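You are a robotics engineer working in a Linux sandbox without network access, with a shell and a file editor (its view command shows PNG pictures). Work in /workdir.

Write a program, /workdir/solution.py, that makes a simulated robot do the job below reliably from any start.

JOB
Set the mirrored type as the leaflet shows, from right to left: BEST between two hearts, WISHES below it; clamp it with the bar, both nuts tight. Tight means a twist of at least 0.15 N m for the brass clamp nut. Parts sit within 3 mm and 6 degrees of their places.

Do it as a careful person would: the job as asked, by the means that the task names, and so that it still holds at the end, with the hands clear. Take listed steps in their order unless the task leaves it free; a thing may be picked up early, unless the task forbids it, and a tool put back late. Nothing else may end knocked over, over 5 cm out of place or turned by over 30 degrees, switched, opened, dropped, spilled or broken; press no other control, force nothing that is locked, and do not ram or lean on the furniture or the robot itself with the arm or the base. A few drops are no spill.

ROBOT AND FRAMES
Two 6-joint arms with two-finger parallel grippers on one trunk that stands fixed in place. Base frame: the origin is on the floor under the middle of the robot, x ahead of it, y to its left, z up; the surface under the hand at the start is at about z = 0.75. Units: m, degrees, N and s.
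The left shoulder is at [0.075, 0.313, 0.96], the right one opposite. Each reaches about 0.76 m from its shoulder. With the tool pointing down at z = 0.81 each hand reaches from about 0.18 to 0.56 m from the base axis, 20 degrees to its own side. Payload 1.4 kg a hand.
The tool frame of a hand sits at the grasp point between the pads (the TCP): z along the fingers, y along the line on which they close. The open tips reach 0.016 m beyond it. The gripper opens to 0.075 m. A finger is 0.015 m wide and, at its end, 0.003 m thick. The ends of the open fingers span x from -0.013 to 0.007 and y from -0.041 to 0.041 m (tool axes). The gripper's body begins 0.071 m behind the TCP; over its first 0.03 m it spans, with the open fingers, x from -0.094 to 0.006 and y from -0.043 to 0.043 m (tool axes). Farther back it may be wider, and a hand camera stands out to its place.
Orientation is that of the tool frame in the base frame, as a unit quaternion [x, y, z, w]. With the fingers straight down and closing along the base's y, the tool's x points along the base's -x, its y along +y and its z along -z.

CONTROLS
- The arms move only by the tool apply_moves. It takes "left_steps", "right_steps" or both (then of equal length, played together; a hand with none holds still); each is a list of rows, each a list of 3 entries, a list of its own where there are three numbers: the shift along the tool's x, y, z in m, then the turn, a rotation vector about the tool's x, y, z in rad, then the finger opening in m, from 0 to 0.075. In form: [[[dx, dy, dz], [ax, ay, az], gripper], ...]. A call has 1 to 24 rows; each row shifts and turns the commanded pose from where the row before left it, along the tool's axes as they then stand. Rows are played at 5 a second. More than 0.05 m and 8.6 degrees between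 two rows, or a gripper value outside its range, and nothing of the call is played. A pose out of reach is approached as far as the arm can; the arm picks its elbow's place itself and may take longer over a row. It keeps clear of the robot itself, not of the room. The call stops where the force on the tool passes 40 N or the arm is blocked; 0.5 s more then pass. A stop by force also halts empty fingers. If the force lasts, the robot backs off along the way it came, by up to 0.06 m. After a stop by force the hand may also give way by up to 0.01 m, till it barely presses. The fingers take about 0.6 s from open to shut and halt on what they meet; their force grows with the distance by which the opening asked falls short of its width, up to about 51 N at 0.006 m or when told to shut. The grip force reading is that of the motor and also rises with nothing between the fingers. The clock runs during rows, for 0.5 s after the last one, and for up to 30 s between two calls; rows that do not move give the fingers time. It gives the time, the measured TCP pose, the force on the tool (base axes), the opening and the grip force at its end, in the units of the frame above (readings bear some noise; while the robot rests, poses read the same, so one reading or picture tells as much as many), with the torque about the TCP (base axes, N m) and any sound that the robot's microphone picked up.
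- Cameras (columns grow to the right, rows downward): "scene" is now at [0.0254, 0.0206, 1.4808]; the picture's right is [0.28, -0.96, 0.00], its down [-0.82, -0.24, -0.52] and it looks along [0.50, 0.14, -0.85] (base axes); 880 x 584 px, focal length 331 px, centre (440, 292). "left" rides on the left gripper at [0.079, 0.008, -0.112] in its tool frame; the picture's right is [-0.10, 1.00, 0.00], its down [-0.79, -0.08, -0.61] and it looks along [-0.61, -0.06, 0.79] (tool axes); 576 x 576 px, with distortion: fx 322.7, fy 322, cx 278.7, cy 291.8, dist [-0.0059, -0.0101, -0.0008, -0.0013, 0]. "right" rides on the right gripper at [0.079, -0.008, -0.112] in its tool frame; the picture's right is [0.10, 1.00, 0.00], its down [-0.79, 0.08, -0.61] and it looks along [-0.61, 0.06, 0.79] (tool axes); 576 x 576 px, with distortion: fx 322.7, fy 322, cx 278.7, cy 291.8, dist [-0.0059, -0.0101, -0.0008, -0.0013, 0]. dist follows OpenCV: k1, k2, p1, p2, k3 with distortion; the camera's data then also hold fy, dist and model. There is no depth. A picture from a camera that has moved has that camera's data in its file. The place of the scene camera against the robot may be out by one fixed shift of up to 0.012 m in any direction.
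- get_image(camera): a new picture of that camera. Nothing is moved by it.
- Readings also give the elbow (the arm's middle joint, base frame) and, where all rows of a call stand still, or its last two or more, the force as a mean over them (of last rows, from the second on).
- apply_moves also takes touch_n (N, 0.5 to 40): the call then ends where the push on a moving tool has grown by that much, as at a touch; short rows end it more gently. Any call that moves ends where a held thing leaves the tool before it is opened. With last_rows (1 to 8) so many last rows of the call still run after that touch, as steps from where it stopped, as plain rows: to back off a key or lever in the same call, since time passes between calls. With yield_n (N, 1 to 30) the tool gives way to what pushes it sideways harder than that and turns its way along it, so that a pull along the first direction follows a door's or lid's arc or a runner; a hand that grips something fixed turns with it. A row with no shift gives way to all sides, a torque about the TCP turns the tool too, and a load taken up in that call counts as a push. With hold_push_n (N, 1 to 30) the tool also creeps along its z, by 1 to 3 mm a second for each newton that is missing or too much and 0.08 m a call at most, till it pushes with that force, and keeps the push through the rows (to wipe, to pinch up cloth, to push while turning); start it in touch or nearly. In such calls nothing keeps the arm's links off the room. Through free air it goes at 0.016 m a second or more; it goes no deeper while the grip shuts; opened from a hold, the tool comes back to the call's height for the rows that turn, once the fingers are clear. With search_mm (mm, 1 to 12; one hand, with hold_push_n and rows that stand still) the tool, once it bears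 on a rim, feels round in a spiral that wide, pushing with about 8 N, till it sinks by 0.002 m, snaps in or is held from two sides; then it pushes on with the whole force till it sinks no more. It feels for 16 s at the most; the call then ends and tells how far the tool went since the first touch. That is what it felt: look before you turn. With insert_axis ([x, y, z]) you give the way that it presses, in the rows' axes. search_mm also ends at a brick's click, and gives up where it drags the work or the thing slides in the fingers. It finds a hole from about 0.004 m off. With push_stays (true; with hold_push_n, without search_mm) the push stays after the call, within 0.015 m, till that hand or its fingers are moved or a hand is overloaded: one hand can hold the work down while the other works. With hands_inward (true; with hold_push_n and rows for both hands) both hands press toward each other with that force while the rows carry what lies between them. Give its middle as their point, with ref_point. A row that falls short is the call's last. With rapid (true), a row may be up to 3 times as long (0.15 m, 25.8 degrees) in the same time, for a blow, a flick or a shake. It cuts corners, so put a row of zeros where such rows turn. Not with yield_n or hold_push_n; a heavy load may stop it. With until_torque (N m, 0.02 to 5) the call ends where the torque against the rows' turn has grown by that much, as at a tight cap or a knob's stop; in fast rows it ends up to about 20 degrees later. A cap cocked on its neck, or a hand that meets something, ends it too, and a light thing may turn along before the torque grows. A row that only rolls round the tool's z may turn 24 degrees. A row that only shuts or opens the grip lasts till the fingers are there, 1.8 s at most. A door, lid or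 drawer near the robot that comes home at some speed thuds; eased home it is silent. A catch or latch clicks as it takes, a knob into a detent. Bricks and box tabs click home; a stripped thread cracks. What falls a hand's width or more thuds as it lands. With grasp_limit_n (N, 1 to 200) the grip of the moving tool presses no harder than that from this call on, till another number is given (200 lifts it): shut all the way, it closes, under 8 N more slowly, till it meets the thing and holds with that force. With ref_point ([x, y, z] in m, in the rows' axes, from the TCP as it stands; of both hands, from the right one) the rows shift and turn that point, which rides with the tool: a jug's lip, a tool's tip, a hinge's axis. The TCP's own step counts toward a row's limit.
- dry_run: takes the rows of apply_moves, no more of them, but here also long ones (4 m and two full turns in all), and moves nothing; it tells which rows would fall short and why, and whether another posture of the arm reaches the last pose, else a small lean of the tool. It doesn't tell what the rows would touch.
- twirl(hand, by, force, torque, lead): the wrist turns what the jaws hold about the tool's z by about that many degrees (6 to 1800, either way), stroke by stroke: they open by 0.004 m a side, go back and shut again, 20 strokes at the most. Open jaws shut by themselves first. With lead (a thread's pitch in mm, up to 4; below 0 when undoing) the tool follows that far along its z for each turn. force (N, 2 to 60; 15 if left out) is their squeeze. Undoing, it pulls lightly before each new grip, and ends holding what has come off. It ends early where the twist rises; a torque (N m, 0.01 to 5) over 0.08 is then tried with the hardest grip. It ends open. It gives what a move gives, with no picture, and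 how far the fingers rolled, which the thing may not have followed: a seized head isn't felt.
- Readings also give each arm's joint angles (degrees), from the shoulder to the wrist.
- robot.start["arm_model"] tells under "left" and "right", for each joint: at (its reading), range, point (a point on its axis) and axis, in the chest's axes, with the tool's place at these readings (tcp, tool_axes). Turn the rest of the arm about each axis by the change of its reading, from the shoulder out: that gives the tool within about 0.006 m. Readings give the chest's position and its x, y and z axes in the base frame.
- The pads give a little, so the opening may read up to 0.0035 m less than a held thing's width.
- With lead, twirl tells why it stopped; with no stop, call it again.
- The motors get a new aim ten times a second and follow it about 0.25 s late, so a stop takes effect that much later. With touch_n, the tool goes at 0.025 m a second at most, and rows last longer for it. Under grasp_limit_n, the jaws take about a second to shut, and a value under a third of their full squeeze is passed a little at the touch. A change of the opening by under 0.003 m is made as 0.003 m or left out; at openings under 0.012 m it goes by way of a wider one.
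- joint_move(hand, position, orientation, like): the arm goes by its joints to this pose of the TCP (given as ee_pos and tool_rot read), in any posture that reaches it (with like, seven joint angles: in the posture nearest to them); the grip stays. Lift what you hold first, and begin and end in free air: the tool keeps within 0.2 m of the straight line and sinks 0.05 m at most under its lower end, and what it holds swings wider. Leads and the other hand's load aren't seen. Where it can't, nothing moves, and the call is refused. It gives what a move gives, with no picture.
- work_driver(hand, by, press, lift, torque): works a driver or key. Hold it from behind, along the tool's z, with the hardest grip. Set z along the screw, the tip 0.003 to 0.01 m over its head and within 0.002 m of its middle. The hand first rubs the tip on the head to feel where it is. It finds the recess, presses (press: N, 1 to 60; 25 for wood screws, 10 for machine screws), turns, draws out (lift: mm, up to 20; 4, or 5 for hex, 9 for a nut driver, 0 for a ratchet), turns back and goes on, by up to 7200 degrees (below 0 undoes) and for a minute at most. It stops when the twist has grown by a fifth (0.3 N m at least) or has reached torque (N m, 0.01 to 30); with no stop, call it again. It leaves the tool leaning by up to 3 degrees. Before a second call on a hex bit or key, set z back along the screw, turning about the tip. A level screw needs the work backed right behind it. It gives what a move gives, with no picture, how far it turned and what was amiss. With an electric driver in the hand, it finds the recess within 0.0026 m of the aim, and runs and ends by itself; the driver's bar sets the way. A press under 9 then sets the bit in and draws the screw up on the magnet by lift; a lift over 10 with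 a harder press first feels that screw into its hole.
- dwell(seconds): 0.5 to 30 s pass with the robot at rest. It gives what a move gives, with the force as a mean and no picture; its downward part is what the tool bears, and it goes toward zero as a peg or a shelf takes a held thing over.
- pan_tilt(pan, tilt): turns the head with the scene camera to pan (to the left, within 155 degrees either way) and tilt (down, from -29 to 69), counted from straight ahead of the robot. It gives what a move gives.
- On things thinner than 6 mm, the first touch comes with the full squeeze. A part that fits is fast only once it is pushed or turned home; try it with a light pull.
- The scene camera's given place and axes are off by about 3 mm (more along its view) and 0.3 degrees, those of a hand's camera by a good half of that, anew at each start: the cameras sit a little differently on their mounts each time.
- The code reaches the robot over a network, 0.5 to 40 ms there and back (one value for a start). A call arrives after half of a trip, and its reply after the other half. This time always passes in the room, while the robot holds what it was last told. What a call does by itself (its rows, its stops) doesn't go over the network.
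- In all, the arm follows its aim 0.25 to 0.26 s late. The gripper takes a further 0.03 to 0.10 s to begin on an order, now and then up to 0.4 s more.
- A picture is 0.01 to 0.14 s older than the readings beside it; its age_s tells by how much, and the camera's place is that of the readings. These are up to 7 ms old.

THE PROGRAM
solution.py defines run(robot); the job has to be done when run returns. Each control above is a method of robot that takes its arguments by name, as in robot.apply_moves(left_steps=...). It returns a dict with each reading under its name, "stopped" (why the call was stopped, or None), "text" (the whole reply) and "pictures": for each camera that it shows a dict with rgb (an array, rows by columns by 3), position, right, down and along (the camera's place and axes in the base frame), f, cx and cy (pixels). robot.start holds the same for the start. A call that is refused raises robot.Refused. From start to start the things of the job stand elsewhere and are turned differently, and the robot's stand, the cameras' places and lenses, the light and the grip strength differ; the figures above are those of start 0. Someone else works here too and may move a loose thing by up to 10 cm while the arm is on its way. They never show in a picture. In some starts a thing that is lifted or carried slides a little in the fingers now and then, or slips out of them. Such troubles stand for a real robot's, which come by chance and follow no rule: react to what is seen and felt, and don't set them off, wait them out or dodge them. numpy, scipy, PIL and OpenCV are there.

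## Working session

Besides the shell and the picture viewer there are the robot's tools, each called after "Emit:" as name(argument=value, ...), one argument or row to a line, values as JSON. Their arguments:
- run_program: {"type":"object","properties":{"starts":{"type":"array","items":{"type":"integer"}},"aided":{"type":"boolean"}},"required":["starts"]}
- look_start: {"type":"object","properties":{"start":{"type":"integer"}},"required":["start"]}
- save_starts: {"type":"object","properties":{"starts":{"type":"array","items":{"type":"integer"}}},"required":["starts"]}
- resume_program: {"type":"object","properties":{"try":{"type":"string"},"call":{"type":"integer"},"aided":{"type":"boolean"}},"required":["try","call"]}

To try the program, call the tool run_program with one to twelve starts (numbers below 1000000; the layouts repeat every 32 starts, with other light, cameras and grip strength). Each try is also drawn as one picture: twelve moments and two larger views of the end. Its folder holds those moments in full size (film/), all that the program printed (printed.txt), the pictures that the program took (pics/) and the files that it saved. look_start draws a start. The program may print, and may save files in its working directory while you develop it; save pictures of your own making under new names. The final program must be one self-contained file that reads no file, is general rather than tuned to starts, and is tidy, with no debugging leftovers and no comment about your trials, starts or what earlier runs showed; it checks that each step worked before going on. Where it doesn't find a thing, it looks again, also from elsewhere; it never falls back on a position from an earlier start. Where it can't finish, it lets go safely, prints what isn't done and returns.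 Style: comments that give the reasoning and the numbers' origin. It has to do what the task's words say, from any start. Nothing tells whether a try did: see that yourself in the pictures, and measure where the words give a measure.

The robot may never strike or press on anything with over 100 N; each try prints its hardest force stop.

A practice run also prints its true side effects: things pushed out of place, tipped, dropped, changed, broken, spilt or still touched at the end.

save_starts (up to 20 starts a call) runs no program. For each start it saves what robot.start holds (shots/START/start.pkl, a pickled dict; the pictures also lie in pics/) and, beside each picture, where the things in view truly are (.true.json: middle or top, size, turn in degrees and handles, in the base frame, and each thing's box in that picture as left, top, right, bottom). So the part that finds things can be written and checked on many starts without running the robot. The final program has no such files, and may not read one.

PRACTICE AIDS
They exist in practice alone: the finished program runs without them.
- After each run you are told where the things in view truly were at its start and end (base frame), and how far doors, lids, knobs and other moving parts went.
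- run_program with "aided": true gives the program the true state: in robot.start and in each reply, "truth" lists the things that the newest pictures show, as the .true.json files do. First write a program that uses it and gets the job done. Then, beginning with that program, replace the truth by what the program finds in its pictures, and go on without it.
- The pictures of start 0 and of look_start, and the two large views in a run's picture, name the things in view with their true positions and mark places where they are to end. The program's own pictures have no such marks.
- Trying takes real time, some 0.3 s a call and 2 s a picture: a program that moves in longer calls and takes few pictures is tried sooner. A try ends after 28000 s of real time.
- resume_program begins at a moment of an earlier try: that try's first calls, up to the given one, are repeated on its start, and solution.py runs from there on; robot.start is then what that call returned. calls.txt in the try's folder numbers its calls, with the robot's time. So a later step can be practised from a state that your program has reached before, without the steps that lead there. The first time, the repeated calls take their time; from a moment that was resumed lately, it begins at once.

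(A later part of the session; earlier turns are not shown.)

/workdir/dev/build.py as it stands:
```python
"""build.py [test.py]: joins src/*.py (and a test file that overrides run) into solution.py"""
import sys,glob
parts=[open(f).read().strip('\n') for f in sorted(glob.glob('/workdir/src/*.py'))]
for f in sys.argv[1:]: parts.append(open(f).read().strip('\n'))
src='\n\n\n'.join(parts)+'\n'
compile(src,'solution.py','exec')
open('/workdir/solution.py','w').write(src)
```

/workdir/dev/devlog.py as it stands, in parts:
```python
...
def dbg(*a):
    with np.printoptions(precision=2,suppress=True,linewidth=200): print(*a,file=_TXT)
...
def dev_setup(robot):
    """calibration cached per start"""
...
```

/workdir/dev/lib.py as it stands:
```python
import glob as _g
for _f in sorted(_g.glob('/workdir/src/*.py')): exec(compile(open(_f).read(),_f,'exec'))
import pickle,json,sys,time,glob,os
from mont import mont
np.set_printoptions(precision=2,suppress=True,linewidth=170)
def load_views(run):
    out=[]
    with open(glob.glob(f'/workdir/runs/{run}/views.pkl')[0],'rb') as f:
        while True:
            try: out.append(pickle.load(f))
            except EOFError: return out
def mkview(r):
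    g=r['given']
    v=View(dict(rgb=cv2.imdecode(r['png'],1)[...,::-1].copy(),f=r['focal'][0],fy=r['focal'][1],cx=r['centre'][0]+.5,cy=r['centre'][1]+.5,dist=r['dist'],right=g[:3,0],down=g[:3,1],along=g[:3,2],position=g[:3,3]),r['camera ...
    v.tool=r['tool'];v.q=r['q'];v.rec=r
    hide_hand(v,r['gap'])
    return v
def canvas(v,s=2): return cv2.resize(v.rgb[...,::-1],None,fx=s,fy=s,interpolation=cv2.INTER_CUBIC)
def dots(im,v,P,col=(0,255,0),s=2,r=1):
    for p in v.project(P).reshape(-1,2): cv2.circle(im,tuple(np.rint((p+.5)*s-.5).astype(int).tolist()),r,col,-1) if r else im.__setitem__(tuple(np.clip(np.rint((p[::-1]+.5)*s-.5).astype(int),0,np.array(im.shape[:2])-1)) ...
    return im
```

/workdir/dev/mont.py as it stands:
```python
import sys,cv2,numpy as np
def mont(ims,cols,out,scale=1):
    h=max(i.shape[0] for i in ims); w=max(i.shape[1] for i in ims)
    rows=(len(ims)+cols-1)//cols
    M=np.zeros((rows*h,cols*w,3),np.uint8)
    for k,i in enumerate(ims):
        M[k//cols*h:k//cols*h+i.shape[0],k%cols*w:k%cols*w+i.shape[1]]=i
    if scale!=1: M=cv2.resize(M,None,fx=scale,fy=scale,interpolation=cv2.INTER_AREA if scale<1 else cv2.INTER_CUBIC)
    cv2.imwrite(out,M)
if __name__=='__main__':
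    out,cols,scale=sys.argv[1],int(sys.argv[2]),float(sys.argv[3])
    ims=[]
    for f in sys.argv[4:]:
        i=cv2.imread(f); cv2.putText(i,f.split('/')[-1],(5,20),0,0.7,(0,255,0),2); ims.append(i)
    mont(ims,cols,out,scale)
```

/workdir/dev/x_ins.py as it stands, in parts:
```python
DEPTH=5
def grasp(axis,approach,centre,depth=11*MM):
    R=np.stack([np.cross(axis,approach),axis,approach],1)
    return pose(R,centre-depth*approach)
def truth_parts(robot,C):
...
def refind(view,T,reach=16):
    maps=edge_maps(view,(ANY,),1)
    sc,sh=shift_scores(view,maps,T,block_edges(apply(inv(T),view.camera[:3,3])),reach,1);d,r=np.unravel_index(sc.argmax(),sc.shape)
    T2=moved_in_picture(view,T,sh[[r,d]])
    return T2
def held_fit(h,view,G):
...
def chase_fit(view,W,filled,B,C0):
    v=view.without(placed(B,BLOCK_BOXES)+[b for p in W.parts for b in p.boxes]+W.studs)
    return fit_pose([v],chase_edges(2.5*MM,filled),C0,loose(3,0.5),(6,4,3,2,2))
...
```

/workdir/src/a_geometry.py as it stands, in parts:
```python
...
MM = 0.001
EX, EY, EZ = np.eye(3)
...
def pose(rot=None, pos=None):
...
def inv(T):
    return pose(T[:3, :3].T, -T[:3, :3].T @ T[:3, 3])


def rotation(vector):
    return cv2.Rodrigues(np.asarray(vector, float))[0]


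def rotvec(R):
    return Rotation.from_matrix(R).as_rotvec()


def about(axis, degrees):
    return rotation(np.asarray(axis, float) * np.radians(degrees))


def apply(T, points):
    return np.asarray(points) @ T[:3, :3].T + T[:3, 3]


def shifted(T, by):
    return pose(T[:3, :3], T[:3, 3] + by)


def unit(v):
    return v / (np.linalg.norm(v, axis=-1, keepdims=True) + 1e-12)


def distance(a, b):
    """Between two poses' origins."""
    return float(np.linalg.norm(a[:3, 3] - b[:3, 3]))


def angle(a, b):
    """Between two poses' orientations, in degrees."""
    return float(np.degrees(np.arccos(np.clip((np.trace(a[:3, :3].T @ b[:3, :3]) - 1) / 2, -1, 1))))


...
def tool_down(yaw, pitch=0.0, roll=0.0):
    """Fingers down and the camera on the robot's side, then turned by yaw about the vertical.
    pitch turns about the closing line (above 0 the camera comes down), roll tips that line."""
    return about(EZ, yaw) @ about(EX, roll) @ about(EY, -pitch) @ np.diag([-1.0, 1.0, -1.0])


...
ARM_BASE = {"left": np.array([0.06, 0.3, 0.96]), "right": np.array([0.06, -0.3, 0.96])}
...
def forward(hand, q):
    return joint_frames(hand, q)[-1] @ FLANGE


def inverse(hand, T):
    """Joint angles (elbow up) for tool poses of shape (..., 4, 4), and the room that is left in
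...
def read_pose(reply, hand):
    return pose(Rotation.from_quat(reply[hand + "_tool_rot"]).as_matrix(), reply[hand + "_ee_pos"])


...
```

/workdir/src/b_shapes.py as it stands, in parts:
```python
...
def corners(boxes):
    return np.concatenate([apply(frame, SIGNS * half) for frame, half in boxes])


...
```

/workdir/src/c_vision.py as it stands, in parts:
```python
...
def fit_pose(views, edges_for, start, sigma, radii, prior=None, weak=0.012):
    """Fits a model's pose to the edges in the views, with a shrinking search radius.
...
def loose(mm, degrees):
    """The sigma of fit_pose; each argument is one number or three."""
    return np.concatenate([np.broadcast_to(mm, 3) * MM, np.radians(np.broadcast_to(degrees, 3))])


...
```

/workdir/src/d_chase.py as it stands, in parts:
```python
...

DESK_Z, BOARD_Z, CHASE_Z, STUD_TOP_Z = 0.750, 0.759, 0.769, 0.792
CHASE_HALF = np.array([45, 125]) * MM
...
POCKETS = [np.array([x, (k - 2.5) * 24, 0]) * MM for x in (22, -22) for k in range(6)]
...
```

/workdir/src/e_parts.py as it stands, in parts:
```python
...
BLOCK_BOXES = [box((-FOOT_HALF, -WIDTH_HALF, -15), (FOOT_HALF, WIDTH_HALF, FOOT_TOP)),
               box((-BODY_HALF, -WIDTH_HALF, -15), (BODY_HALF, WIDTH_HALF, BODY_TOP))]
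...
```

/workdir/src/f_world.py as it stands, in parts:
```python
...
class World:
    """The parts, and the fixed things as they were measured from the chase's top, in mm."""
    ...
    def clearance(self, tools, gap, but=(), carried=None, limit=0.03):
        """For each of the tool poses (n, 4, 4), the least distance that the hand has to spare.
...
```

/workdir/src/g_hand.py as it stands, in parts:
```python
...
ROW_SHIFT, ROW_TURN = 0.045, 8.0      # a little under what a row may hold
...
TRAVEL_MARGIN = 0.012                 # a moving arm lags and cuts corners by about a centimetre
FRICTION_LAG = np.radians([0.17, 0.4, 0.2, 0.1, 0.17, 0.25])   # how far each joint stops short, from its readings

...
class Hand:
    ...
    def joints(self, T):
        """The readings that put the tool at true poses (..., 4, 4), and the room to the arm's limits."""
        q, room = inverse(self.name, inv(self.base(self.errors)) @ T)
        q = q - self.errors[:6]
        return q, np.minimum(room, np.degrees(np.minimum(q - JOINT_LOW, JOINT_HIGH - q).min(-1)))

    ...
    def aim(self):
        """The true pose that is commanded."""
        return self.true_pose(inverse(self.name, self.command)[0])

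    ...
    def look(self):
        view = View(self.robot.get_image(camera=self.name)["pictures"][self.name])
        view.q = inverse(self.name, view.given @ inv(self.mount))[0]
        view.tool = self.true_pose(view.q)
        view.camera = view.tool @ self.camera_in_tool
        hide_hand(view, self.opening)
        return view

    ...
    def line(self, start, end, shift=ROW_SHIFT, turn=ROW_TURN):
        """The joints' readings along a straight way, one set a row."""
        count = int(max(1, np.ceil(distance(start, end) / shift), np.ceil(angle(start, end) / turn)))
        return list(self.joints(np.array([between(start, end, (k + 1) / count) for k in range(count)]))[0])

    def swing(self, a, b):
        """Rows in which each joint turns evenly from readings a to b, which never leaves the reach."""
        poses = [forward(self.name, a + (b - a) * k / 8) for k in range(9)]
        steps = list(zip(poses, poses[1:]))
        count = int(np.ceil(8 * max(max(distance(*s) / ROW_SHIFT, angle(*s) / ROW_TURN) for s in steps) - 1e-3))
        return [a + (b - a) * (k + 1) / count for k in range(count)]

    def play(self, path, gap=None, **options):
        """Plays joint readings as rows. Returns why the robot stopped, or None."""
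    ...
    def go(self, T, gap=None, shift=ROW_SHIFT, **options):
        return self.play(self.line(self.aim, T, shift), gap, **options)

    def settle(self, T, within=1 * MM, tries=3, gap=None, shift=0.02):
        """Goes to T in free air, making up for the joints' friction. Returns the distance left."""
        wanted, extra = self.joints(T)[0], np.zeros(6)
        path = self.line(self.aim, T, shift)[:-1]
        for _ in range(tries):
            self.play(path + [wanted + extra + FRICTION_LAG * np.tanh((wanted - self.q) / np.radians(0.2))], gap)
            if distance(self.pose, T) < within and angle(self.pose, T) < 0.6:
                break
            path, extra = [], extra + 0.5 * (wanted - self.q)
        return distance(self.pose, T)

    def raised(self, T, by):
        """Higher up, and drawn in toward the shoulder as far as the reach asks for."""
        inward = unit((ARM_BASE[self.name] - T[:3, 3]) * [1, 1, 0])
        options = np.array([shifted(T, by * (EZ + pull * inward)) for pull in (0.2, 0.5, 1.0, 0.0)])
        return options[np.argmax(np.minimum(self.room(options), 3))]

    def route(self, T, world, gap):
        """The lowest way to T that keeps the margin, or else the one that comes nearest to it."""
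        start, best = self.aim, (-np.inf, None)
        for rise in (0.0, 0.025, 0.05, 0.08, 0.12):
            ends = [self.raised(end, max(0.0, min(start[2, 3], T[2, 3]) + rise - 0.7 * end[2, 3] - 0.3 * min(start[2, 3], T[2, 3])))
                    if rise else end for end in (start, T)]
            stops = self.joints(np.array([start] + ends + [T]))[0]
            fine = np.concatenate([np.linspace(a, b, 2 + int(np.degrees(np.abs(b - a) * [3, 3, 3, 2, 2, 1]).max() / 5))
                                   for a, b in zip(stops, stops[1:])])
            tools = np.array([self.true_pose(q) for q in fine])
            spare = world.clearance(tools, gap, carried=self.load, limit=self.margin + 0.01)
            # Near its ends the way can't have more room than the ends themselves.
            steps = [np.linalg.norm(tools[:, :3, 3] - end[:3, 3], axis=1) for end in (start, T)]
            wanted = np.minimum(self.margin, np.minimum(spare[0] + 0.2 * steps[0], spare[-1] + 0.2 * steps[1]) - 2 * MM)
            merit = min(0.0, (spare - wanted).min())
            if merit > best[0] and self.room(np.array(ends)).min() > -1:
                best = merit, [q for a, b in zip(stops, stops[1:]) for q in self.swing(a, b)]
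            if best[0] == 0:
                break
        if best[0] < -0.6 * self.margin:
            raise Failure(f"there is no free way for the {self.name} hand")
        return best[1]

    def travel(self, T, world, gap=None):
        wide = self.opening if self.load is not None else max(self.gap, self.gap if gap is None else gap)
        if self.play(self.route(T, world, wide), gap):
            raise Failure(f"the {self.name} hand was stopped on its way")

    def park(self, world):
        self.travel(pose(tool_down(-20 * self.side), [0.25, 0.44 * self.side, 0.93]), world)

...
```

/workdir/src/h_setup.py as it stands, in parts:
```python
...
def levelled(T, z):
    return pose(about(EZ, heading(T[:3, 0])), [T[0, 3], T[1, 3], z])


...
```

View /workdir/runs/009_start0/film.png

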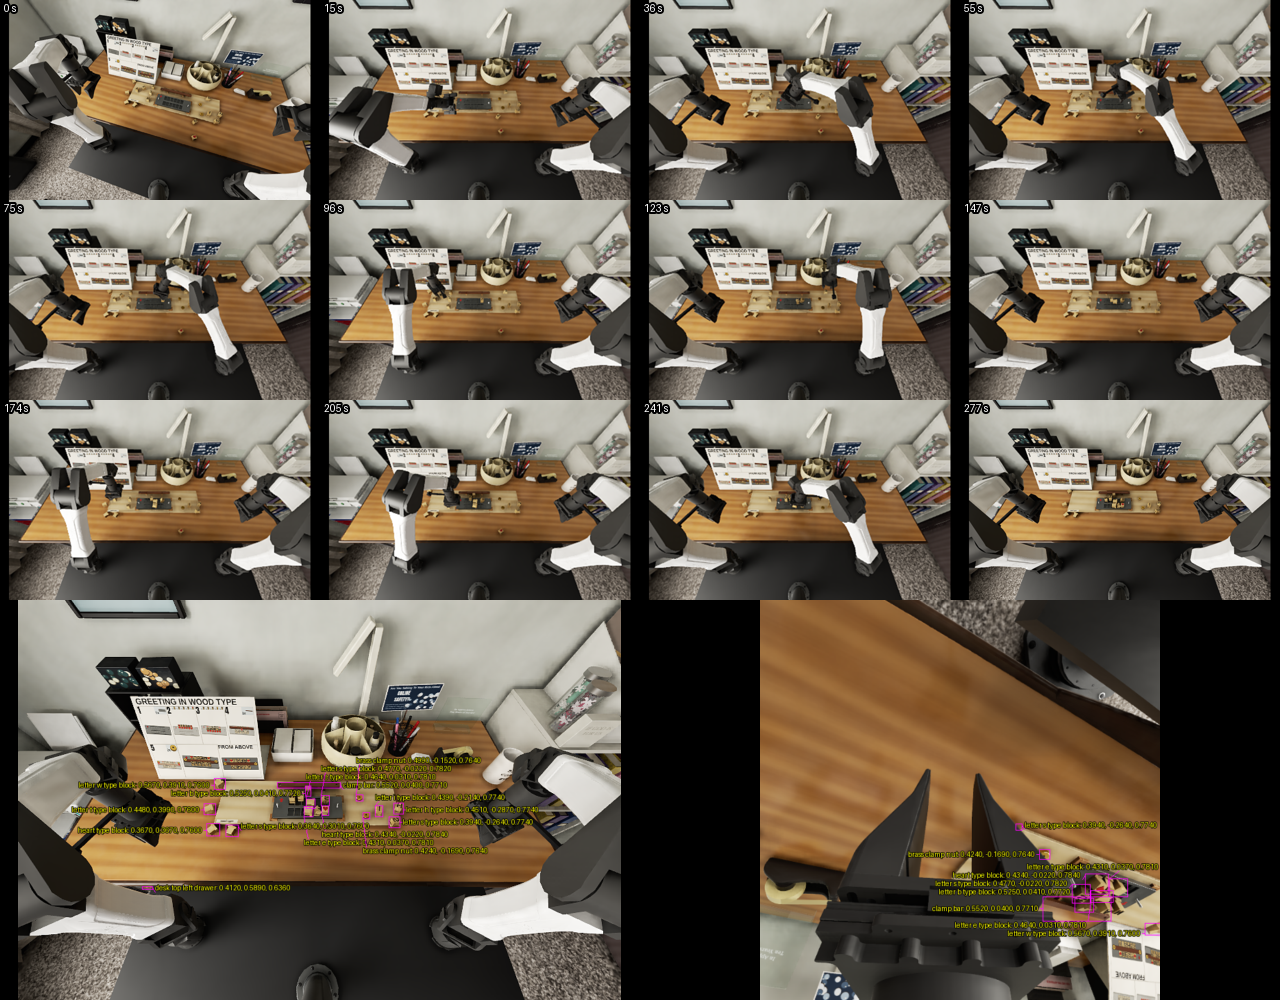

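```bash
cd /workdir/dev && sed -n 75,100p ../runs/009_start0/calls.txt | cut -c1-220; python3 - <<'EOF'
from lib import *
R=load_views('009_start0')
for i,r in enumerate(R):
    if r['tag'] in('high','hover2','slide'):
        T=forward(r['hand'],r['q']);print(i,r['hand'][0],r['tag'],r['clock'],np.degrees(r['q']).round(1),inverse(r['hand'],T)[1].round(1))
ims=[mkview(R[i]).rgb[100:420,130:450,::-1] for i in (18,20,21,22,23,24,25,26)]
mont(ims,4,'/tmp/a.png',1.2)
EOF
```

```text
75 93.3 s apply_moves
76 94.0 s apply_moves
77 94.8 s apply_moves
78 95.8 s apply_moves
79 96.5 s apply_moves
80 97.4 s apply_moves
81 98.1 s apply_moves
82 99.0 s apply_moves
83 99.0 s get_image
84 103.5 s apply_moves
85 103.5 s get_image
86 104.6 s apply_moves
87 105.5 s apply_moves
88 106.5 s apply_moves
89 106.5 s get_image
90 107.3 s apply_moves
91 108.0 s apply_moves
92 108.7 s apply_moves
93 108.7 s get_image
94 110.2 s apply_moves
95 110.2 s get_image
96 111.4 s apply_moves
97 111.4 s get_image
98 112.6 s apply_moves
99 112.6 s get_image
100 113.6 s apply_moves
18 r high 73.9 [30.2 58.6 47.3 69.4 20.1 56.1] 18.6
20 r hover2 78.6 [31.  60.9 50.  64.8 19.5 56.6] 23.2
22 r slide 81.5 [30.4 62.6 49.3 63.8 20.2 57.9] 24.2
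28 l high 103.5 [-38.   75.7  13.8  79.2  -5.9 -48.8] 0.0
30 l hover2 108.7 [-37.6  72.   29.5  75.5  -7.  -48.3] 4.8
32 l slide 111.4 [-37.9  74.2  25.9  73.2  -6.4 -47.5] 2.9
38 r high 131.1 [34.5 49.6 65.9 43.6 21.1 49.9] 44.4
40 r hover2 136.1 [35.6 51.2 70.3 34.4 22.6 49.4] 53.6
42 r slide 138.5 [35.3 48.9 75.5 28.8 23.9 50.2] 59.2
48 l high 159.1 [-36.3  52.1  61.5  61.    2.6 -51.4] 27.0
50 l hover2 163.9 [-36.5  51.2  65.6  55.7   3.2 -50.3] 32.3
52 l slide 167.2 [-37.5  50.3  67.3  53.8   5.  -49.3] 34.2
58 l high 183.6 [-33.2  64.1  39.8  79.7   1.  -53.9] 8.3
60 l hover2 188.3 [-33.3  65.4  43.6  74.5   0.2 -52.8] 13.5
62 l slide 191.1 [-33.2  72.9  29.1  75.    2.6 -52.3] 4.6
68 l high 208.1 [-31.5  56.8  51.1  74.    0.  -55.8] 14.0
70 l hover2 212.1 [-31.4  59.9  53.4  68.5   0.3 -54.8] 19.5
72 l slide 214.7 [-31.6  64.2  46.6  71.3   0.2 -54.7] 16.7
78 r high 234.1 [39.  44.1 74.3 52.4  4.7 49.8] 35.6
80 r hover2 238.1 [39.  47.7 75.5 48.1  4.4 49.5] 39.9
82 r slide 240.7 [38.9 46.3 80.6 42.5  4.4 49.9] 45.5
88 l high 260.7 [-46.3  56.1  52.1  66.6   5.8 -41.5] 21.4
90 l hover2 265.4 [-45.6  57.5  57.9  58.9   6.  -41. ] 29.1
92 l slide 268.3 [-46.5  56.4  61.6  56.    5.9 -39.9] 32.0
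```

View /tmp/a.png

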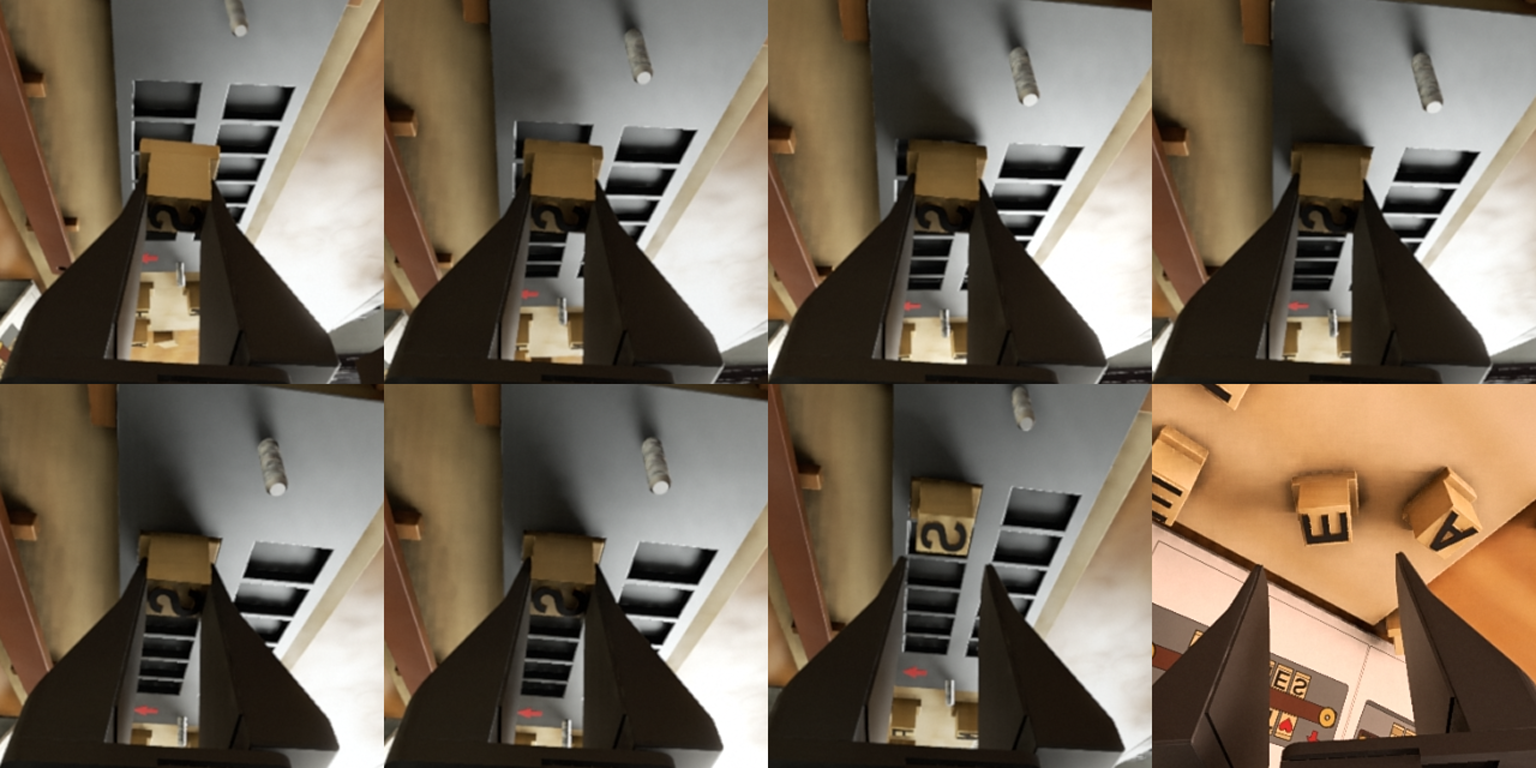

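```bash
cd /workdir && cat > dev/x_osc.py <<'EOF'
import time
def run(robot):
    H,C=dev_setup(robot);W=World(C);h=H['left']
    def show(tag):
        d=(h.pose-h.aim)[:3,3]*1000;r=unit((h.aim[:3,3]-ARM_BASE['left'])*[1,1,0])
        dbg(tag.ljust(7),h.reply['clock'],'rad %.1f tan %.1f z %.1f'%(d@r,d@np.cross(EZ,r),d[2]),np.degrees(h.q-inverse('left',h.command)[0]).round(1),h.reply['left_ft_force'],[k for k in h.reply if 'reach' in k or 'short' in k])
    for reach,pitch in ((7,0),(15,0),(30,0),(60,0),(7,30),(20,30)):
        R=tool_down(-90,pitch)
        Ts=np.array([pose(R,[0.06+r*.8,0.3-r*.6,0.83]) for r in np.arange(.3,.75,.002)])
        q,room=h.joints(Ts);span=inverse('left',np.array([forward('left',x) for x in q]))
        k=np.flatnonzero(room>=min(reach,room.max()))[-1] if reach<40 else np.argmin(abs(np.degrees(q[:,2])-80))
        T=Ts[k];dbg('---',reach,pitch,T[:3,3],np.degrees(q[k]).round())
        h.travel(pose(tool_down(-30),[0.35,0.2,0.85]),W);h.travel(T,W);show('travel')
        for i in range(6): h.reply=robot.dwell(seconds=0.5);show('dwell')
        h.go(shifted(T,[0,0,-.02]),shift=.005);show('down')
        for i in range(3): h.reply=robot.dwell(seconds=0.5);show('dwell')
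        h.go(shifted(T,[-.005,0.005,-.02]));show('side')
        for i in range(2): h.play([]);show('zero')
EOF
python3 dev/build.py dev/devlog.py dev/x_osc.py
```

```text
(no output)
```

Emit:
run_program(
  starts=[0],
  aided=true,
)

```text
start 0: the program ran to its end; ended at 104 s after 92 calls; force stops 0; side effects: none; picture: runs/010_start0/film.png
truly, at the start (base frame, m): heart type block middle [0.367, 0.367, 0.76], turned 137.0 degrees; letter b type block middle [0.557, -0.202, 0.774], turned 0.0 degrees; letter e type block middle [0.519, 0.284, 0.774], turned 43.0 degrees; letter s type block middle [0.357, -0.13, 0.765], turned -133.0 degrees; letter t type block middle [0.448, 0.399, 0.76], turned -176.0 degrees; heart type block middle [0.254, -0.139, 0.765], turned -60.0 degrees; letter w type block middle [0.567, 0.391, 0.76], turned 109.0 degrees; letter i type block middle [0.439, -0.214, 0.774], turned -100.0 degrees; letter s type block middle [0.394, -0.264, 0.774], turned 16.0 degrees; letter h type block middle [0.451, -0.287, 0.774], turned 69.0 degrees; letter e type block middle [0.549, 0.22, 0.774], turned -90.0 degrees; letter s type block middle [0.364, 0.301, 0.76], turned -14.0 degrees; clamp bar middle [0.551, 0.04, 0.771], turned -90.0 degrees; brass clamp nut middle [0.499, -0.152, 0.764], turned 17.0 degrees; brass clamp nut middle [0.424, -0.169, 0.764], turned -164.0 degrees; letter a type block middle [0.489, 0.33, 0.774], turned -90.0 degrees
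truly, at the end (base frame, m): heart type block middle [0.367, 0.367, 0.76], turned 137.0 degrees; letter b type block middle [0.557, -0.202, 0.774], turned 0.0 degrees; letter e type block middle [0.519, 0.284, 0.774], turned 43.0 degrees; letter s type block middle [0.357, -0.13, 0.765], turned -133.0 degrees; letter t type block middle [0.448, 0.399, 0.76], turned -176.0 degrees; heart type block middle [0.254, -0.139, 0.765], turned -60.0 degrees; letter w type block middle [0.567, 0.391, 0.76], turned 109.0 degrees; letter i type block middle [0.439, -0.214, 0.774], turned -100.0 degrees; letter s type block middle [0.394, -0.264, 0.774], turned 16.0 degrees; letter h type block middle [0.451, -0.287, 0.774], turned 69.0 degrees; letter e type block middle [0.549, 0.22, 0.774], turned -90.0 degrees; letter s type block middle [0.364, 0.301, 0.76], turned -14.0 degrees; clamp bar middle [0.551, 0.04, 0.771], turned -90.0 degrees; brass clamp nut middle [0.499, -0.152, 0.764], turned 17.0 degrees; brass clamp nut middle [0.424, -0.169, 0.764], turned -164.0 degrees; wood type board middle [0.485, 0.04, 0.758], turned -90.0 degrees
```

```bash
cd /workdir && sed 's/  */ /g' runs/010_start0/dev.txt
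```

```text
--- 7 0 [0.46 0. 0.83] [-41. 67. 33. 75. -1. -45.]
travel 6.7 rad 3.8 tan 1.8 z 5.9 [ 0.3 -1.9 2.3 -2.1 -0. 0.1] [-2.6, 3.5, -1.4] []
dwell 7.7 rad 1.8 tan 1.8 z 6.8 [ 0.3 -1.6 1.6 -1.1 -0.1 0.1] [-6.1, 5.6, -0.4] []
dwell 8.7 rad 1.8 tan 1.8 z 6.8 [ 0.3 -1.6 1.6 -1.1 -0.1 0.1] [-4.4, 5.7, -0.5] []
dwell 9.7 rad 1.9 tan 1.9 z 6.8 [ 0.3 -1.6 1.5 -1. -0.1 0.1] [-5.2, 4.9, -0.4] []
dwell 10.7 rad 2.0 tan 1.8 z 6.8 [ 0.3 -1.6 1.4 -1. -0.1 0.1] [-5.6, 4.9, -0.1] []
dwell 11.7 rad 2.0 tan 1.8 z 6.8 [ 0.3 -1.6 1.4 -1. -0.1 0.1] [-4.7, 5.1, -0.4] []
dwell 12.7 rad 2.1 tan 1.8 z 6.8 [ 0.3 -1.5 1.2 -0.9 -0.1 0.1] [-4.9, 4.0, 0.1] []
down 14.0 rad -1.3 tan 1.3 z -1.8 [ 0.2 0.3 -0.1 0.2 -0.1 0.1] [3.3, -1.6, 0.1] []
dwell 15.0 rad -1.4 tan 1.2 z -1.5 [ 0.1 0.3 -0.1 0.3 -0.1 -0. ] [1.9, -1.0, 0.2] []
dwell 16.0 rad -1.4 tan 1.2 z -1.5 [ 0.1 0.3 -0.1 0.3 -0.1 -0. ] [1.8, -1.4, -0.2] []
dwell 17.1 rad -1.4 tan 1.2 z -1.5 [ 0.1 0.3 -0.1 0.3 -0.1 -0. ] [3.0, -1.2, 0.0] []
side 17.8 rad 0.7 tan 0.2 z 1.2 [ 0.1 0.4 -1.1 0.8 -0.2 0.1] [5.5, -4.7, -1.1] []
zero 18.5 rad 0.5 tan 0.4 z 0.5 [ 0.1 0.6 -1.3 0.9 -0.2 0. ] [2.5, -3.5, 0.8] []
zero 19.2 rad 0.4 tan 0.4 z 0.5 [ 0.1 0.6 -1.2 0.9 -0.2 0. ] [3.5, -2.7, 0.3] []
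--- 15 0 [0.44 0.01 0.83] [-42. 61. 46. 68. -1. -45.]
travel 23.5 rad -3.0 tan 0.7 z 3.4 [ 0.2 -1.6 2.2 -0.8 -0.3 0.4] [-5.9, 5.1, -0.8] []
dwell 24.5 rad -2.2 tan -0.4 z 4.9 [ 0.1 -1.5 1.7 -0.5 -0.3 0.2] [-2.1, 2.5, -0.1] []
dwell 25.5 rad -2.2 tan -0.4 z 4.9 [ 0.1 -1.5 1.7 -0.5 -0.3 0.2] [-1.2, 1.8, 0.2] []
dwell 26.5 rad -2.2 tan -0.4 z 4.9 [ 0.1 -1.5 1.7 -0.5 -0.3 0.2] [-1.3, 1.3, 0.0] []
dwell 27.5 rad -2.2 tan -0.4 z 4.9 [ 0.1 -1.5 1.7 -0.5 -0.3 0.2] [-1.2, 1.4, 0.6] []
dwell 28.5 rad -2.1 tan -0.5 z 4.9 [ 0. -1.7 2. -0.8 -0.2 0.2] [-1.0, 1.3, 0.0] []
dwell 29.5 rad -2.1 tan -0.5 z 4.9 [ 0. -1.7 2. -0.8 -0.2 0.2] [-2.0, 2.3, -0.8] []
down 31.0 rad 0.4 tan -0.0 z 5.6 [ 0.1 -0.5 -0.5 0.7 -0.2 0.2] [-0.5, -0.8, 0.7] []
dwell 32.0 rad 0.4 tan -0.0 z 5.7 [ 0.1 -0.5 -0.5 0.7 -0.2 0.2] [-0.6, 0.1, 0.2] []
dwell 33.1 rad 0.4 tan -0.0 z 5.7 [ 0.1 -0.5 -0.5 0.7 -0.2 0.2] [-1.2, -0.1, 1.0] []
dwell 34.1 rad 0.3 tan 0.0 z 5.6 [ 0.1 -0.5 -0.3 0.6 -0.2 0.2] [0.3, 0.4, 0.7] []
side 34.8 rad -3.3 tan -1.0 z -2.9 [-0.1 0.6 -0.3 0.7 -0.1 0.2] [6.8, -6.1, -1.0] []
zero 35.5 rad -3.4 tan -0.4 z -2.4 [-0. 0.5 -0.3 0.8 -0.1 0.3] [2.4, -1.4, 0.2] []
zero 36.2 rad -3.4 tan -0.4 z -2.4 [-0. 0.5 -0.3 0.8 -0.1 0.3] [2.7, -1.7, -0.4] []
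--- 30 0 [0.39 0.05 0.83] [-42. 43. 78. 54. -1. -45.]
travel 40.5 rad 0.1 tan 1.7 z 4.6 [ 0.3 -0.8 0.2 0.1 -0.2 0. ] [0.8, -0.7, -0.3] []
dwell 41.5 rad 0.4 tan 1.6 z 4.6 [ 0.3 -0.8 0.3 -0. -0.2 -0. ] [-0.4, 0.1, -1.3] []
dwell 42.5 rad 0.4 tan 1.6 z 4.6 [ 0.3 -0.8 0.3 -0. -0.2 -0. ] [-1.7, 1.1, 0.1] []
dwell 43.5 rad 0.4 tan 1.6 z 4.6 [ 0.3 -0.8 0.3 -0. -0.2 -0. ] [-1.0, 0.4, -0.3] []
dwell 44.5 rad 0.5 tan 1.5 z 4.6 [ 0.3 -0.8 0.3 -0. -0.2 -0. ] [-0.3, 0.2, -0.3] []
dwell 45.5 rad 0.5 tan 1.5 z 4.6 [ 0.3 -0.8 0.3 -0. -0.2 -0. ] [-0.7, 1.1, 0.0] []
dwell 46.5 rad 0.5 tan 1.5 z 4.6 [ 0.3 -0.8 0.3 -0. -0.2 -0. ] [-0.4, 1.2, -0.4] []
down 47.9 rad 0.1 tan -0.4 z 4.7 [ 0.1 -0.7 0.1 0.3 -0.3 -0.1] [-0.4, 0.6, -0.2] []
dwell 48.9 rad -0.6 tan -0.3 z 4.0 [ 0. -0.7 0.3 0.2 -0.1 0.1] [0.9, 0.4, 1.0] []
dwell 49.9 rad -0.7 tan -0.3 z 4.0 [ 0. -0.7 0.3 0.2 -0.1 0.1] [0.3, -1.1, 0.9] []
dwell 50.9 rad -0.7 tan -0.3 z 3.9 [ 0. -0.7 0.3 0.2 -0.1 -0. ] [0.3, 0.0, 0.9] []
side 51.6 rad -2.3 tan -0.6 z -1.5 [-0.1 0.2 0.1 0.3 -0.1 0.1] [5.0, -3.5, -1.0] []
zero 52.3 rad -2.7 tan -0.5 z -2.0 [-0. 0.2 0.1 0.3 -0.2 0.1] [1.5, -0.5, -0.9] []
zero 53.0 rad -2.7 tan -0.5 z -2.0 [-0. 0.2 0.1 0.3 -0.2 0.1] [0.9, -1.6, 0.0] []
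--- 60 0 [0.39 0.05 0.83] [-42. 42. 80. 53. -1. -45.]
travel 57.3 rad -0.6 tan -2.5 z 1.7 [-0.2 -0.5 0.4 -0.3 -0.3 0.6] [-4.2, 3.5, 0.6] []
dwell 58.3 rad -0.2 tan -2.4 z 1.9 [-0.2 -0.6 0.5 -0.4 -0.2 0.5] [-0.8, 0.6, -0.1] []
dwell 59.3 rad -0.3 tan -2.5 z 1.9 [-0.2 -0.6 0.5 -0.4 -0.2 0.5] [-0.9, 1.5, -0.9] []
dwell 60.3 rad -0.3 tan -2.5 z 1.9 [-0.2 -0.6 0.5 -0.4 -0.2 0.5] [-0.3, 1.0, 0.1] []
dwell 61.3 rad -0.3 tan -2.5 z 1.9 [-0.2 -0.6 0.5 -0.4 -0.2 0.5] [-0.9, 0.3, 0.0] []
dwell 62.3 rad -0.3 tan -2.5 z 1.8 [-0.2 -0.6 0.5 -0.4 -0.2 0.5] [-0.1, 0.5, 0.4] []
dwell 63.4 rad -0.2 tan -2.5 z 1.8 [-0.2 -0.6 0.5 -0.4 -0.2 0.5] [-1.3, 0.4, 0.2] []
down 64.9 rad 0.8 tan -1.4 z 3.4 [-0.1 -0.4 -0.1 0.2 -0.2 0.3] [1.2, -0.6, 0.4] []
dwell 65.9 rad 0.8 tan -1.4 z 3.4 [-0.1 -0.3 -0.3 0.4 -0.2 0.3] [0.7, -0.5, 0.3] []
dwell 66.9 rad 0.7 tan -1.3 z 3.3 [-0.1 -0.3 -0.3 0.4 -0.2 0.3] [0.8, 0.4, 0.5] []
dwell 67.9 rad 0.6 tan -1.4 z 3.3 [-0.1 -0.4 -0.3 0.3 -0.2 0.3] [0.3, 0.0, 0.3] []
side 68.6 rad -3.4 tan -1.0 z -4.1 [-0. 0.6 -0. 0.4 -0.3 0.2] [2.9, -2.3, -0.3] []
zero 69.3 rad -3.5 tan -1.0 z -4.2 [-0.1 0.6 0. 0.3 -0.2 0.2] [1.1, -0.9, -0.6] []
zero 70.0 rad -3.5 tan -1.0 z -4.2 [-0. 0.6 0. 0.3 -0.3 0.2] [1.5, -1.7, 0.5] []
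--- 7 30 [ 0.52 -0.04 0.83] [-34. 68. 33. 56. -25. -49.]
travel 74.5 rad 2.1 tan 2.7 z 5.9 [ 0.2 -1.8 2.4 -1.9 0.1 0.2] [-7.4, 4.4, -1.1] []
dwell 75.5 rad -1.5 tan 1.2 z 1.6 [ 0.1 -1.6 2.8 -1.5 0.1 0.2] [-5.4, 3.2, -0.5] []
dwell 76.5 rad -1.5 tan 1.2 z 1.7 [ 0.1 -1.6 2.8 -1.5 0.1 0.2] [-5.3, 3.4, -1.2] []
dwell 77.5 rad -1.3 tan 1.2 z 1.8 [ 0.1 -1.5 2.6 -1.4 0.1 0.2] [-5.7, 3.3, -0.9] []
dwell 78.5 rad -1.3 tan 1.2 z 1.9 [ 0.1 -1.5 2.6 -1.4 0.1 0.2] [-5.5, 3.6, -0.8] []
dwell 79.5 rad -1.2 tan 1.1 z 2.0 [ 0.1 -1.7 3. -1.8 0.1 0.3] [-4.9, 3.4, -1.1] []
dwell 80.6 rad -1.2 tan 1.1 z 2.0 [ 0.1 -1.7 3. -1.8 0.1 0.3] [-5.6, 3.8, -0.8] []
down 81.9 rad -1.3 tan 1.4 z 0.4 [ 0.1 0.2 -0.6 0.8 0.2 0.1] [1.6, -0.4, 0.1] []
dwell 82.9 rad -1.9 tan 1.8 z -0.1 [ 0.2 0.2 -0.5 0.9 0.1 0. ] [1.7, -1.1, 1.1] []
dwell 83.9 rad -1.9 tan 1.8 z -0.1 [ 0.2 0.2 -0.5 0.9 0.1 0. ] [1.2, -1.7, 0.0] []
dwell 84.9 rad -1.9 tan 1.8 z -0.1 [ 0.2 0.2 -0.5 0.9 0.1 0. ] [1.7, -0.9, 0.9] []
side 85.6 rad -0.3 tan 0.4 z 1.7 [ 0. 0.1 -0.6 0.6 0. 0.2] [8.5, -5.3, -0.3] []
zero 86.3 rad -1.5 tan 1.0 z -0.2 [ 0.1 0. -0.1 0.5 0.2 0.1] [2.5, -2.8, 0.4] []
zero 87.1 rad -1.5 tan 1.0 z -0.2 [ 0.1 0. -0.1 0.5 0.2 0.1] [2.4, -1.5, 0.3] []
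--- 20 30 [ 0.51 -0.03 0.83] [-34. 61. 47. 50. -25. -49.]
travel 91.7 rad -2.0 tan 1.8 z 2.0 [ 0.1 -2. 3.6 -2.4 0.2 0.2] [1.4, -0.2, 0.1] []
dwell 92.7 rad -2.1 tan 1.6 z 1.6 [ 0.1 -1.9 3.3 -2.1 0.2 0.1] [-3.3, 1.9, -0.6] []
dwell 93.8 rad -2.1 tan 1.6 z 1.6 [ 0.2 -1.9 3.4 -2.1 0.1 0.1] [-2.3, 1.5, -1.1] []
dwell 94.8 rad -2.0 tan 1.7 z 1.7 [ 0.2 -1.9 3.3 -2.1 0.1 0.1] [-2.9, 0.9, -0.7] []
dwell 95.8 rad -2.0 tan 1.7 z 1.7 [ 0.2 -1.9 3.3 -2.1 0.1 0.1] [-3.2, 1.0, 0.2] []
dwell 96.8 rad -2.0 tan 1.6 z 1.7 [ 0.2 -1.8 3.2 -2.1 0.1 0.1] [-2.5, 2.1, -0.7] []
dwell 97.8 rad -2.0 tan 1.6 z 1.7 [ 0.1 -2. 3.6 -2.4 0.2 0.2] [-2.0, 1.8, -0.3] []
down 99.1 rad -0.1 tan -0.1 z 3.5 [-0.1 -1.1 1.4 -0.9 0.2 0.2] [5.2, -3.0, -0.5] []
dwell 100.1 rad -0.3 tan 0.1 z 2.8 [-0.1 -1. 1.3 -0.8 0.3 0.2] [0.2, -0.1, 0.8] []
dwell 101.1 rad -0.3 tan 0.1 z 2.7 [-0.1 -1. 1.3 -0.8 0.3 0.2] [-0.1, 0.0, -0.6] []
dwell 102.1 rad -0.4 tan 0.0 z 2.7 [-0.1 -1. 1.3 -0.9 0.3 0.2] [0.7, -0.2, 0.4] []
side 102.8 rad -3.2 tan -1.8 z -6.3 [-0.3 0.1 1.2 -0.7 0.3 0.3] [7.9, -4.4, -0.9] []
zero 103.6 rad -3.1 tan -1.0 z -6.7 [-0.2 0.3 0.8 -0.4 0.3 0.2] [3.0, -1.0, -0.4] []
zero 104.3 rad -3.2 tan -1.1 z -6.7 [-0.2 0.3 0.9 -0.5 0.3 0.2] [2.3, -1.1, -0.4] []
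```

```bash
cd /workdir
sed -i 's/0.750, 0.759, 0.769, 0.792/0.750, 0.759, 0.772, 0.792/' src/d_chase.py && rm dev/cache/*.pkl && python3 - <<'EOF'
p='/workdir/src/g_hand.py';s=open(p).read()
s=s.replace("count = int(np.ceil(8 * max(max(distance(*s) / ROW_SHIFT, angle(*s) / ROW_TURN) for s in steps) - 1e-3))",
"""count = max(8 * max(max(distance(*s) / ROW_SHIFT, angle(*s) / ROW_TURN) for s in steps),
                    np.degrees(np.abs(b - a)[:4]).max() / ROW_TURN)
        count = int(np.ceil(count - 1e-3))""")
s=s.replace("for pull in (0.2, 0.5, 1.0, 0.0)])\n        return options[np.argmax(np.minimum(self.room(options), 3))]","for pull in (0.2, 0.5, 1.0, 0.0)])\n        return options[np.argmax(np.minimum(self.room(options), 8))]")
s=s.replace("self.room(np.array(ends)).min() > -1","(not rise or self.room(np.array(ends)).min() > 1)")
i=s.index('    def settle(');j=s.index('    def raised(')
s=s[:i]+'''    def steer(self, T, bias, gap=None, shift=0.01):
        """Goes to T in free air, with the command off by bias, and returns a better bias. The joints'
        friction leaves the tool up to 5 mm short, by much the same in steps of one direction."""
        wanted = pose(rotation(bias[3:]) @ T[:3, :3], T[:3, 3] + bias[:3])
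        path = self.line(self.aim, wanted, shift)
        # The first joint hardly moves on the way down, so it is led by its friction's angle.
        path[-1][0] += FIRST_JOINT_LAG * np.tanh((self.joints(T)[0][0] - self.q[0]) / np.radians(0.1))
        self.play(path, gap)
        now = self.pose
        return bias + 0.7 * np.concatenate([T[:3, 3] - now[:3, 3], rotvec(T[:3, :3] @ now[:3, :3].T)])

    def resync(self, T):
        """The robot's command drifts from ours in calls that give way; this sets both to T."""
        self.command = forward(self.name, self.joints(T)[0])
        self.reply = self.robot.joint_move(hand=self.name, position=self.command[:3, 3].tolist(),
                                           orientation=Rotation.from_matrix(self.command[:3, :3]).as_quat().tolist(),
                                           like=list(self.reply[self.name + "_joint angles"]))

'''+s[j:]
s=s.replace("FRICTION_LAG = np.radians([0.17, 0.4, 0.2, 0.1, 0.17, 0.25])   # how far each joint stops short, from its readings","FIRST_JOINT_LAG = np.radians(0.12)    # how far it stops short, from its readings")
open(p,'w').write(s)
s=open('/workdir/dev/x_ins.py').read()
open('/workdir/dev/x_common.py','w').write(s[:s.index('def run(robot)')])
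EOF
cat > dev/x_ins2.py <<'EOF'
def run(robot):
    H,C=dev_setup(robot);W=World(C);W.parts=truth_parts(robot,C)
    for hn,pockets in (('right',(0,1,6,7,2,8)),('left',(5,11,4,10,3,9))):
        h=H[hn];opts=[]
        seats=[C@pose(pos=POCKETS[k]+[0,0,(15-DEPTH)*MM]) for k in pockets]
        for p in W.parts:
            if not p.up or (p.pose[1,3]-C[1,3])*h.side<0 or p.name in('decoy','letter a type block'): continue
            for s in (1,-1):
              for flip in (0,180):
                for a in range(-35,36,5):
                    G=grasp(s*EX,about(EX,a)@-EZ,np.array([0,0,3.6*MM]))
                    P=p.pose@pose(about(EZ,flip))
                    Ts=np.array([P@G]+[seat@pose(about(EX,u)@about(EY,w))@G for seat in seats for u in(-7,7) for w in (-5,5)]);Hs=np.array([shifted(T,[0,0,.04]) for T in Ts])
                    room=min(h.room(Ts).min(),h.room(Hs).min())
                    if room<5: continue
                    cl=W.clearance(Ts[:1],0.036,[p])[0]
                    if cl>0: opts.append((abs(a)/30-min(room,20)/10-min(cl,.004)*300,p,G,P,a))
        if not opts: dbg('no option',hn);continue
        _,p,G,P,a=min(opts,key=lambda o:o[0])
        dbg('----',p.name,h.name,a)
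        h.tag='hover';h.travel(shifted(P@G,[0,0,.04]),W,0.05);v=h.look()
        T,share,_=fit_pose([v],block_edges,refind(v,P),loose((4,4,1.5),(.7,.7,4)),(4,3,2,2),prior=P)
        dbg('seen',(T-P)[:3,3]*1000,share)
        if share<0.6: continue
        P=levelled(T,T[2,3]);b=np.zeros(6)
        for z in (.025,.012,0): b=h.steer(shifted(P@G,[0,0,z]),b,0.036);dbg('steer',(h.pose-P@G)[:3,3]*1000)
        W.parts.remove(p)
        h.play([],0.0);h.play([],0.0);dbg('opening',h.opening)
        h.load=apply(inv(G),corners(BLOCK_BOXES))
        h.go(shifted(P@G,[0,0,.045]));h.tag='held';v=h.look();G2,sh=held_fit(h,v,G);dbg('held',(inv(G2)@G)[:3,3]*1000,np.degrees(rotvec((G2@inv(G))[:3,:3])),sh);G=G2
        for n,k in enumerate(pockets):
            sx,sy=(1 if n%4<2 else -1),-1;corner=np.array([sx*14.9,sy*10,-15])*MM;Cl=C
            def want(off,z,tilt):
                R=about(EX,-sy*tilt*6.5)@about(EY,sx*tilt*5)
                return Cl@pose(R,POCKETS[k]+np.array([sx*(14.9-off),sy*(10-off),z])*MM-R@corner)@G
            def see(tag,refit=False):
                nonlocal G,Cl
                h.tag=tag;v=h.look()
                if refit: G,sh=held_fit(h,v,G)
                B=v.tool@inv(G)
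                Cn,sc,cnt=chase_fit(v,W,[],B,Cl)
                if sc>.5: Cl=Cn
                rel=inv(Cl)@B
                h.reply=robot.dwell(seconds=0.5) if tag in ('press','search','level') else h.reply
                tr=[t for t in h.reply['truth'] if t['name']==p.name and abs(t['centre'][1]-C[1,3])<.1] if tag in ('press','search','level') else []
                dbg(tag.ljust(6),((apply(rel,corner)-POCKETS[k])*1000*[sx,sy,1]-[14.9,10,0]).round(1),'rot',np.degrees(rotvec(rel[:3,:3])).round(1),'%.2f'%sc,'lag',((h.pose-h.aim)[:3,3]*1000).round(1),h.reply[h.name+'_ft_force'],[(t['centre'],t['tilt']) for t in tr])
            tilt=n%2;off=4*tilt
            dbg('-- pocket',k,'tilt' if tilt else 'search')
            h.travel(want(off,35,tilt),W);see('high',True);b=np.zeros(6)
            b=h.steer(want(off,22,tilt),b);b=h.steer(want(off,12,tilt),b);see('hover');b=h.steer(want(off,5,tilt),b);see('hover2')
            if tilt:
                h.steer(want(off,-6,1),b,shift=.004);see('land')
                h.go(want(-8,-10,1),shift=0.003);see('slide')
                h.go(want(-5,-15,0),shift=0.003);see('level')
                h.play([h.joints(want(o,z,0))[0] for o,z in ((-2,-19),(0,-23),(2,-26),(0,-28))]);see('press')
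                h.go(want(0,-5,0));h.go(want(0,40,0),shift=.015)
            else:
                h.steer(want(0,1,0),b)
                t0=h.reply['clock']
                h.reply=robot.apply_moves(**{hn+'_steps':[[[0,0,0],[0,0,0],0.0]]*5},hold_push_n=12,search_mm=5,insert_axis=(h.aim[:3,:3].T@-EZ).tolist())
                dbg(h.reply['stopped'],h.reply['clock']-t0,[l for l in h.reply['text'].split('\n') if not l.startswith(('left_','right_','chest','head','clock','truth')) and 'joints allow' not in l]);see('search')
                h.command=read_pose(h.reply,hn);h.go(shifted(h.aim,[0,0,.055]),shift=.015);h.resync(want(0,40,0))
        h.travel(shifted(P@G,[0,0,.03]),W);h.go(P@G,shift=.01);h.play([],.036);h.load=None;h.go(shifted(P@G,[0,0,.04]));W.parts.append(p)
        h.park(W)
EOF
python3 dev/build.py dev/devlog.py dev/x_common.py dev/x_ins2.py
```

```text
(no output)
```

Emit:
run_program(
  starts=[0],
  aided=true,
)

```text
start 0: the program ran to its end; ended at 315 s after 259 calls; force stops 0; side effects: none; picture: runs/011_start0/film.png
truly, at the start (base frame, m): heart type block middle [0.367, 0.367, 0.76], turned 137.0 degrees; letter b type block middle [0.557, -0.202, 0.774], turned 0.0 degrees; letter e type block middle [0.519, 0.284, 0.774], turned 43.0 degrees; letter s type block middle [0.357, -0.13, 0.765], turned -133.0 degrees; letter t type block middle [0.448, 0.399, 0.76], turned -176.0 degrees; heart type block middle [0.254, -0.139, 0.765], turned -60.0 degrees; letter w type block middle [0.567, 0.391, 0.76], turned 109.0 degrees; letter i type block middle [0.439, -0.214, 0.774], turned -100.0 degrees; letter s type block middle [0.394, -0.264, 0.774], turned 16.0 degrees; letter h type block middle [0.451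, -0.287, 0.774], turned 69.0 degrees; letter e type block middle [0.549, 0.22, 0.774], turned -90.0 degrees; letter s type block middle [0.364, 0.301, 0.76], turned -14.0 degrees; clamp bar middle [0.551, 0.04, 0.771], turned -90.0 degrees; brass clamp nut middle [0.499, -0.152, 0.764], turned 17.0 degrees; brass clamp nut middle [0.424, -0.169, 0.764], turned -164.0 degrees; letter a type block middle [0.489, 0.33, 0.774], turned -90.0 degrees
truly, at the end (base frame, m): heart type block middle [0.367, 0.367, 0.76], turned 137.0 degrees; letter b type block middle [0.558, -0.2, 0.774], turned 1.0 degrees; letter e type block middle [0.52, 0.28, 0.774], turned 44.0 degrees; letter s type block middle [0.357, -0.13, 0.765], turned -133.0 degrees; letter t type block middle [0.448, 0.399, 0.76], turned -176.0 degrees; heart type block middle [0.254, -0.139, 0.765], turned -60.0 degrees; letter w type block middle [0.567, 0.391, 0.76], turned 109.0 degrees; letter i type block middle [0.44, -0.214, 0.774], turned -100.0 degrees; letter s type block middle [0.395, -0.264, 0.774], turned 16.0 degrees; letter h type block middle [0.452, -0.287, 0.774], turned 69.0 degrees; letter e type block middle [0.55, 0.22, 0.774], turned -90.0 degrees; letter s type block middle [0.364, 0.301, 0.76], turned -14.0 degrees; clamp bar middle [0.552, 0.04, 0.771], turned -90.0 degrees; brass clamp nut middle [0.5, -0.152, 0.764], turned 17.0 degrees; brass clamp nut middle [0.425, -0.169, 0.764], turned -164.0 degrees; letter a type block middle [0.49, 0.33, 0.774], turned -90.0 degrees
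```

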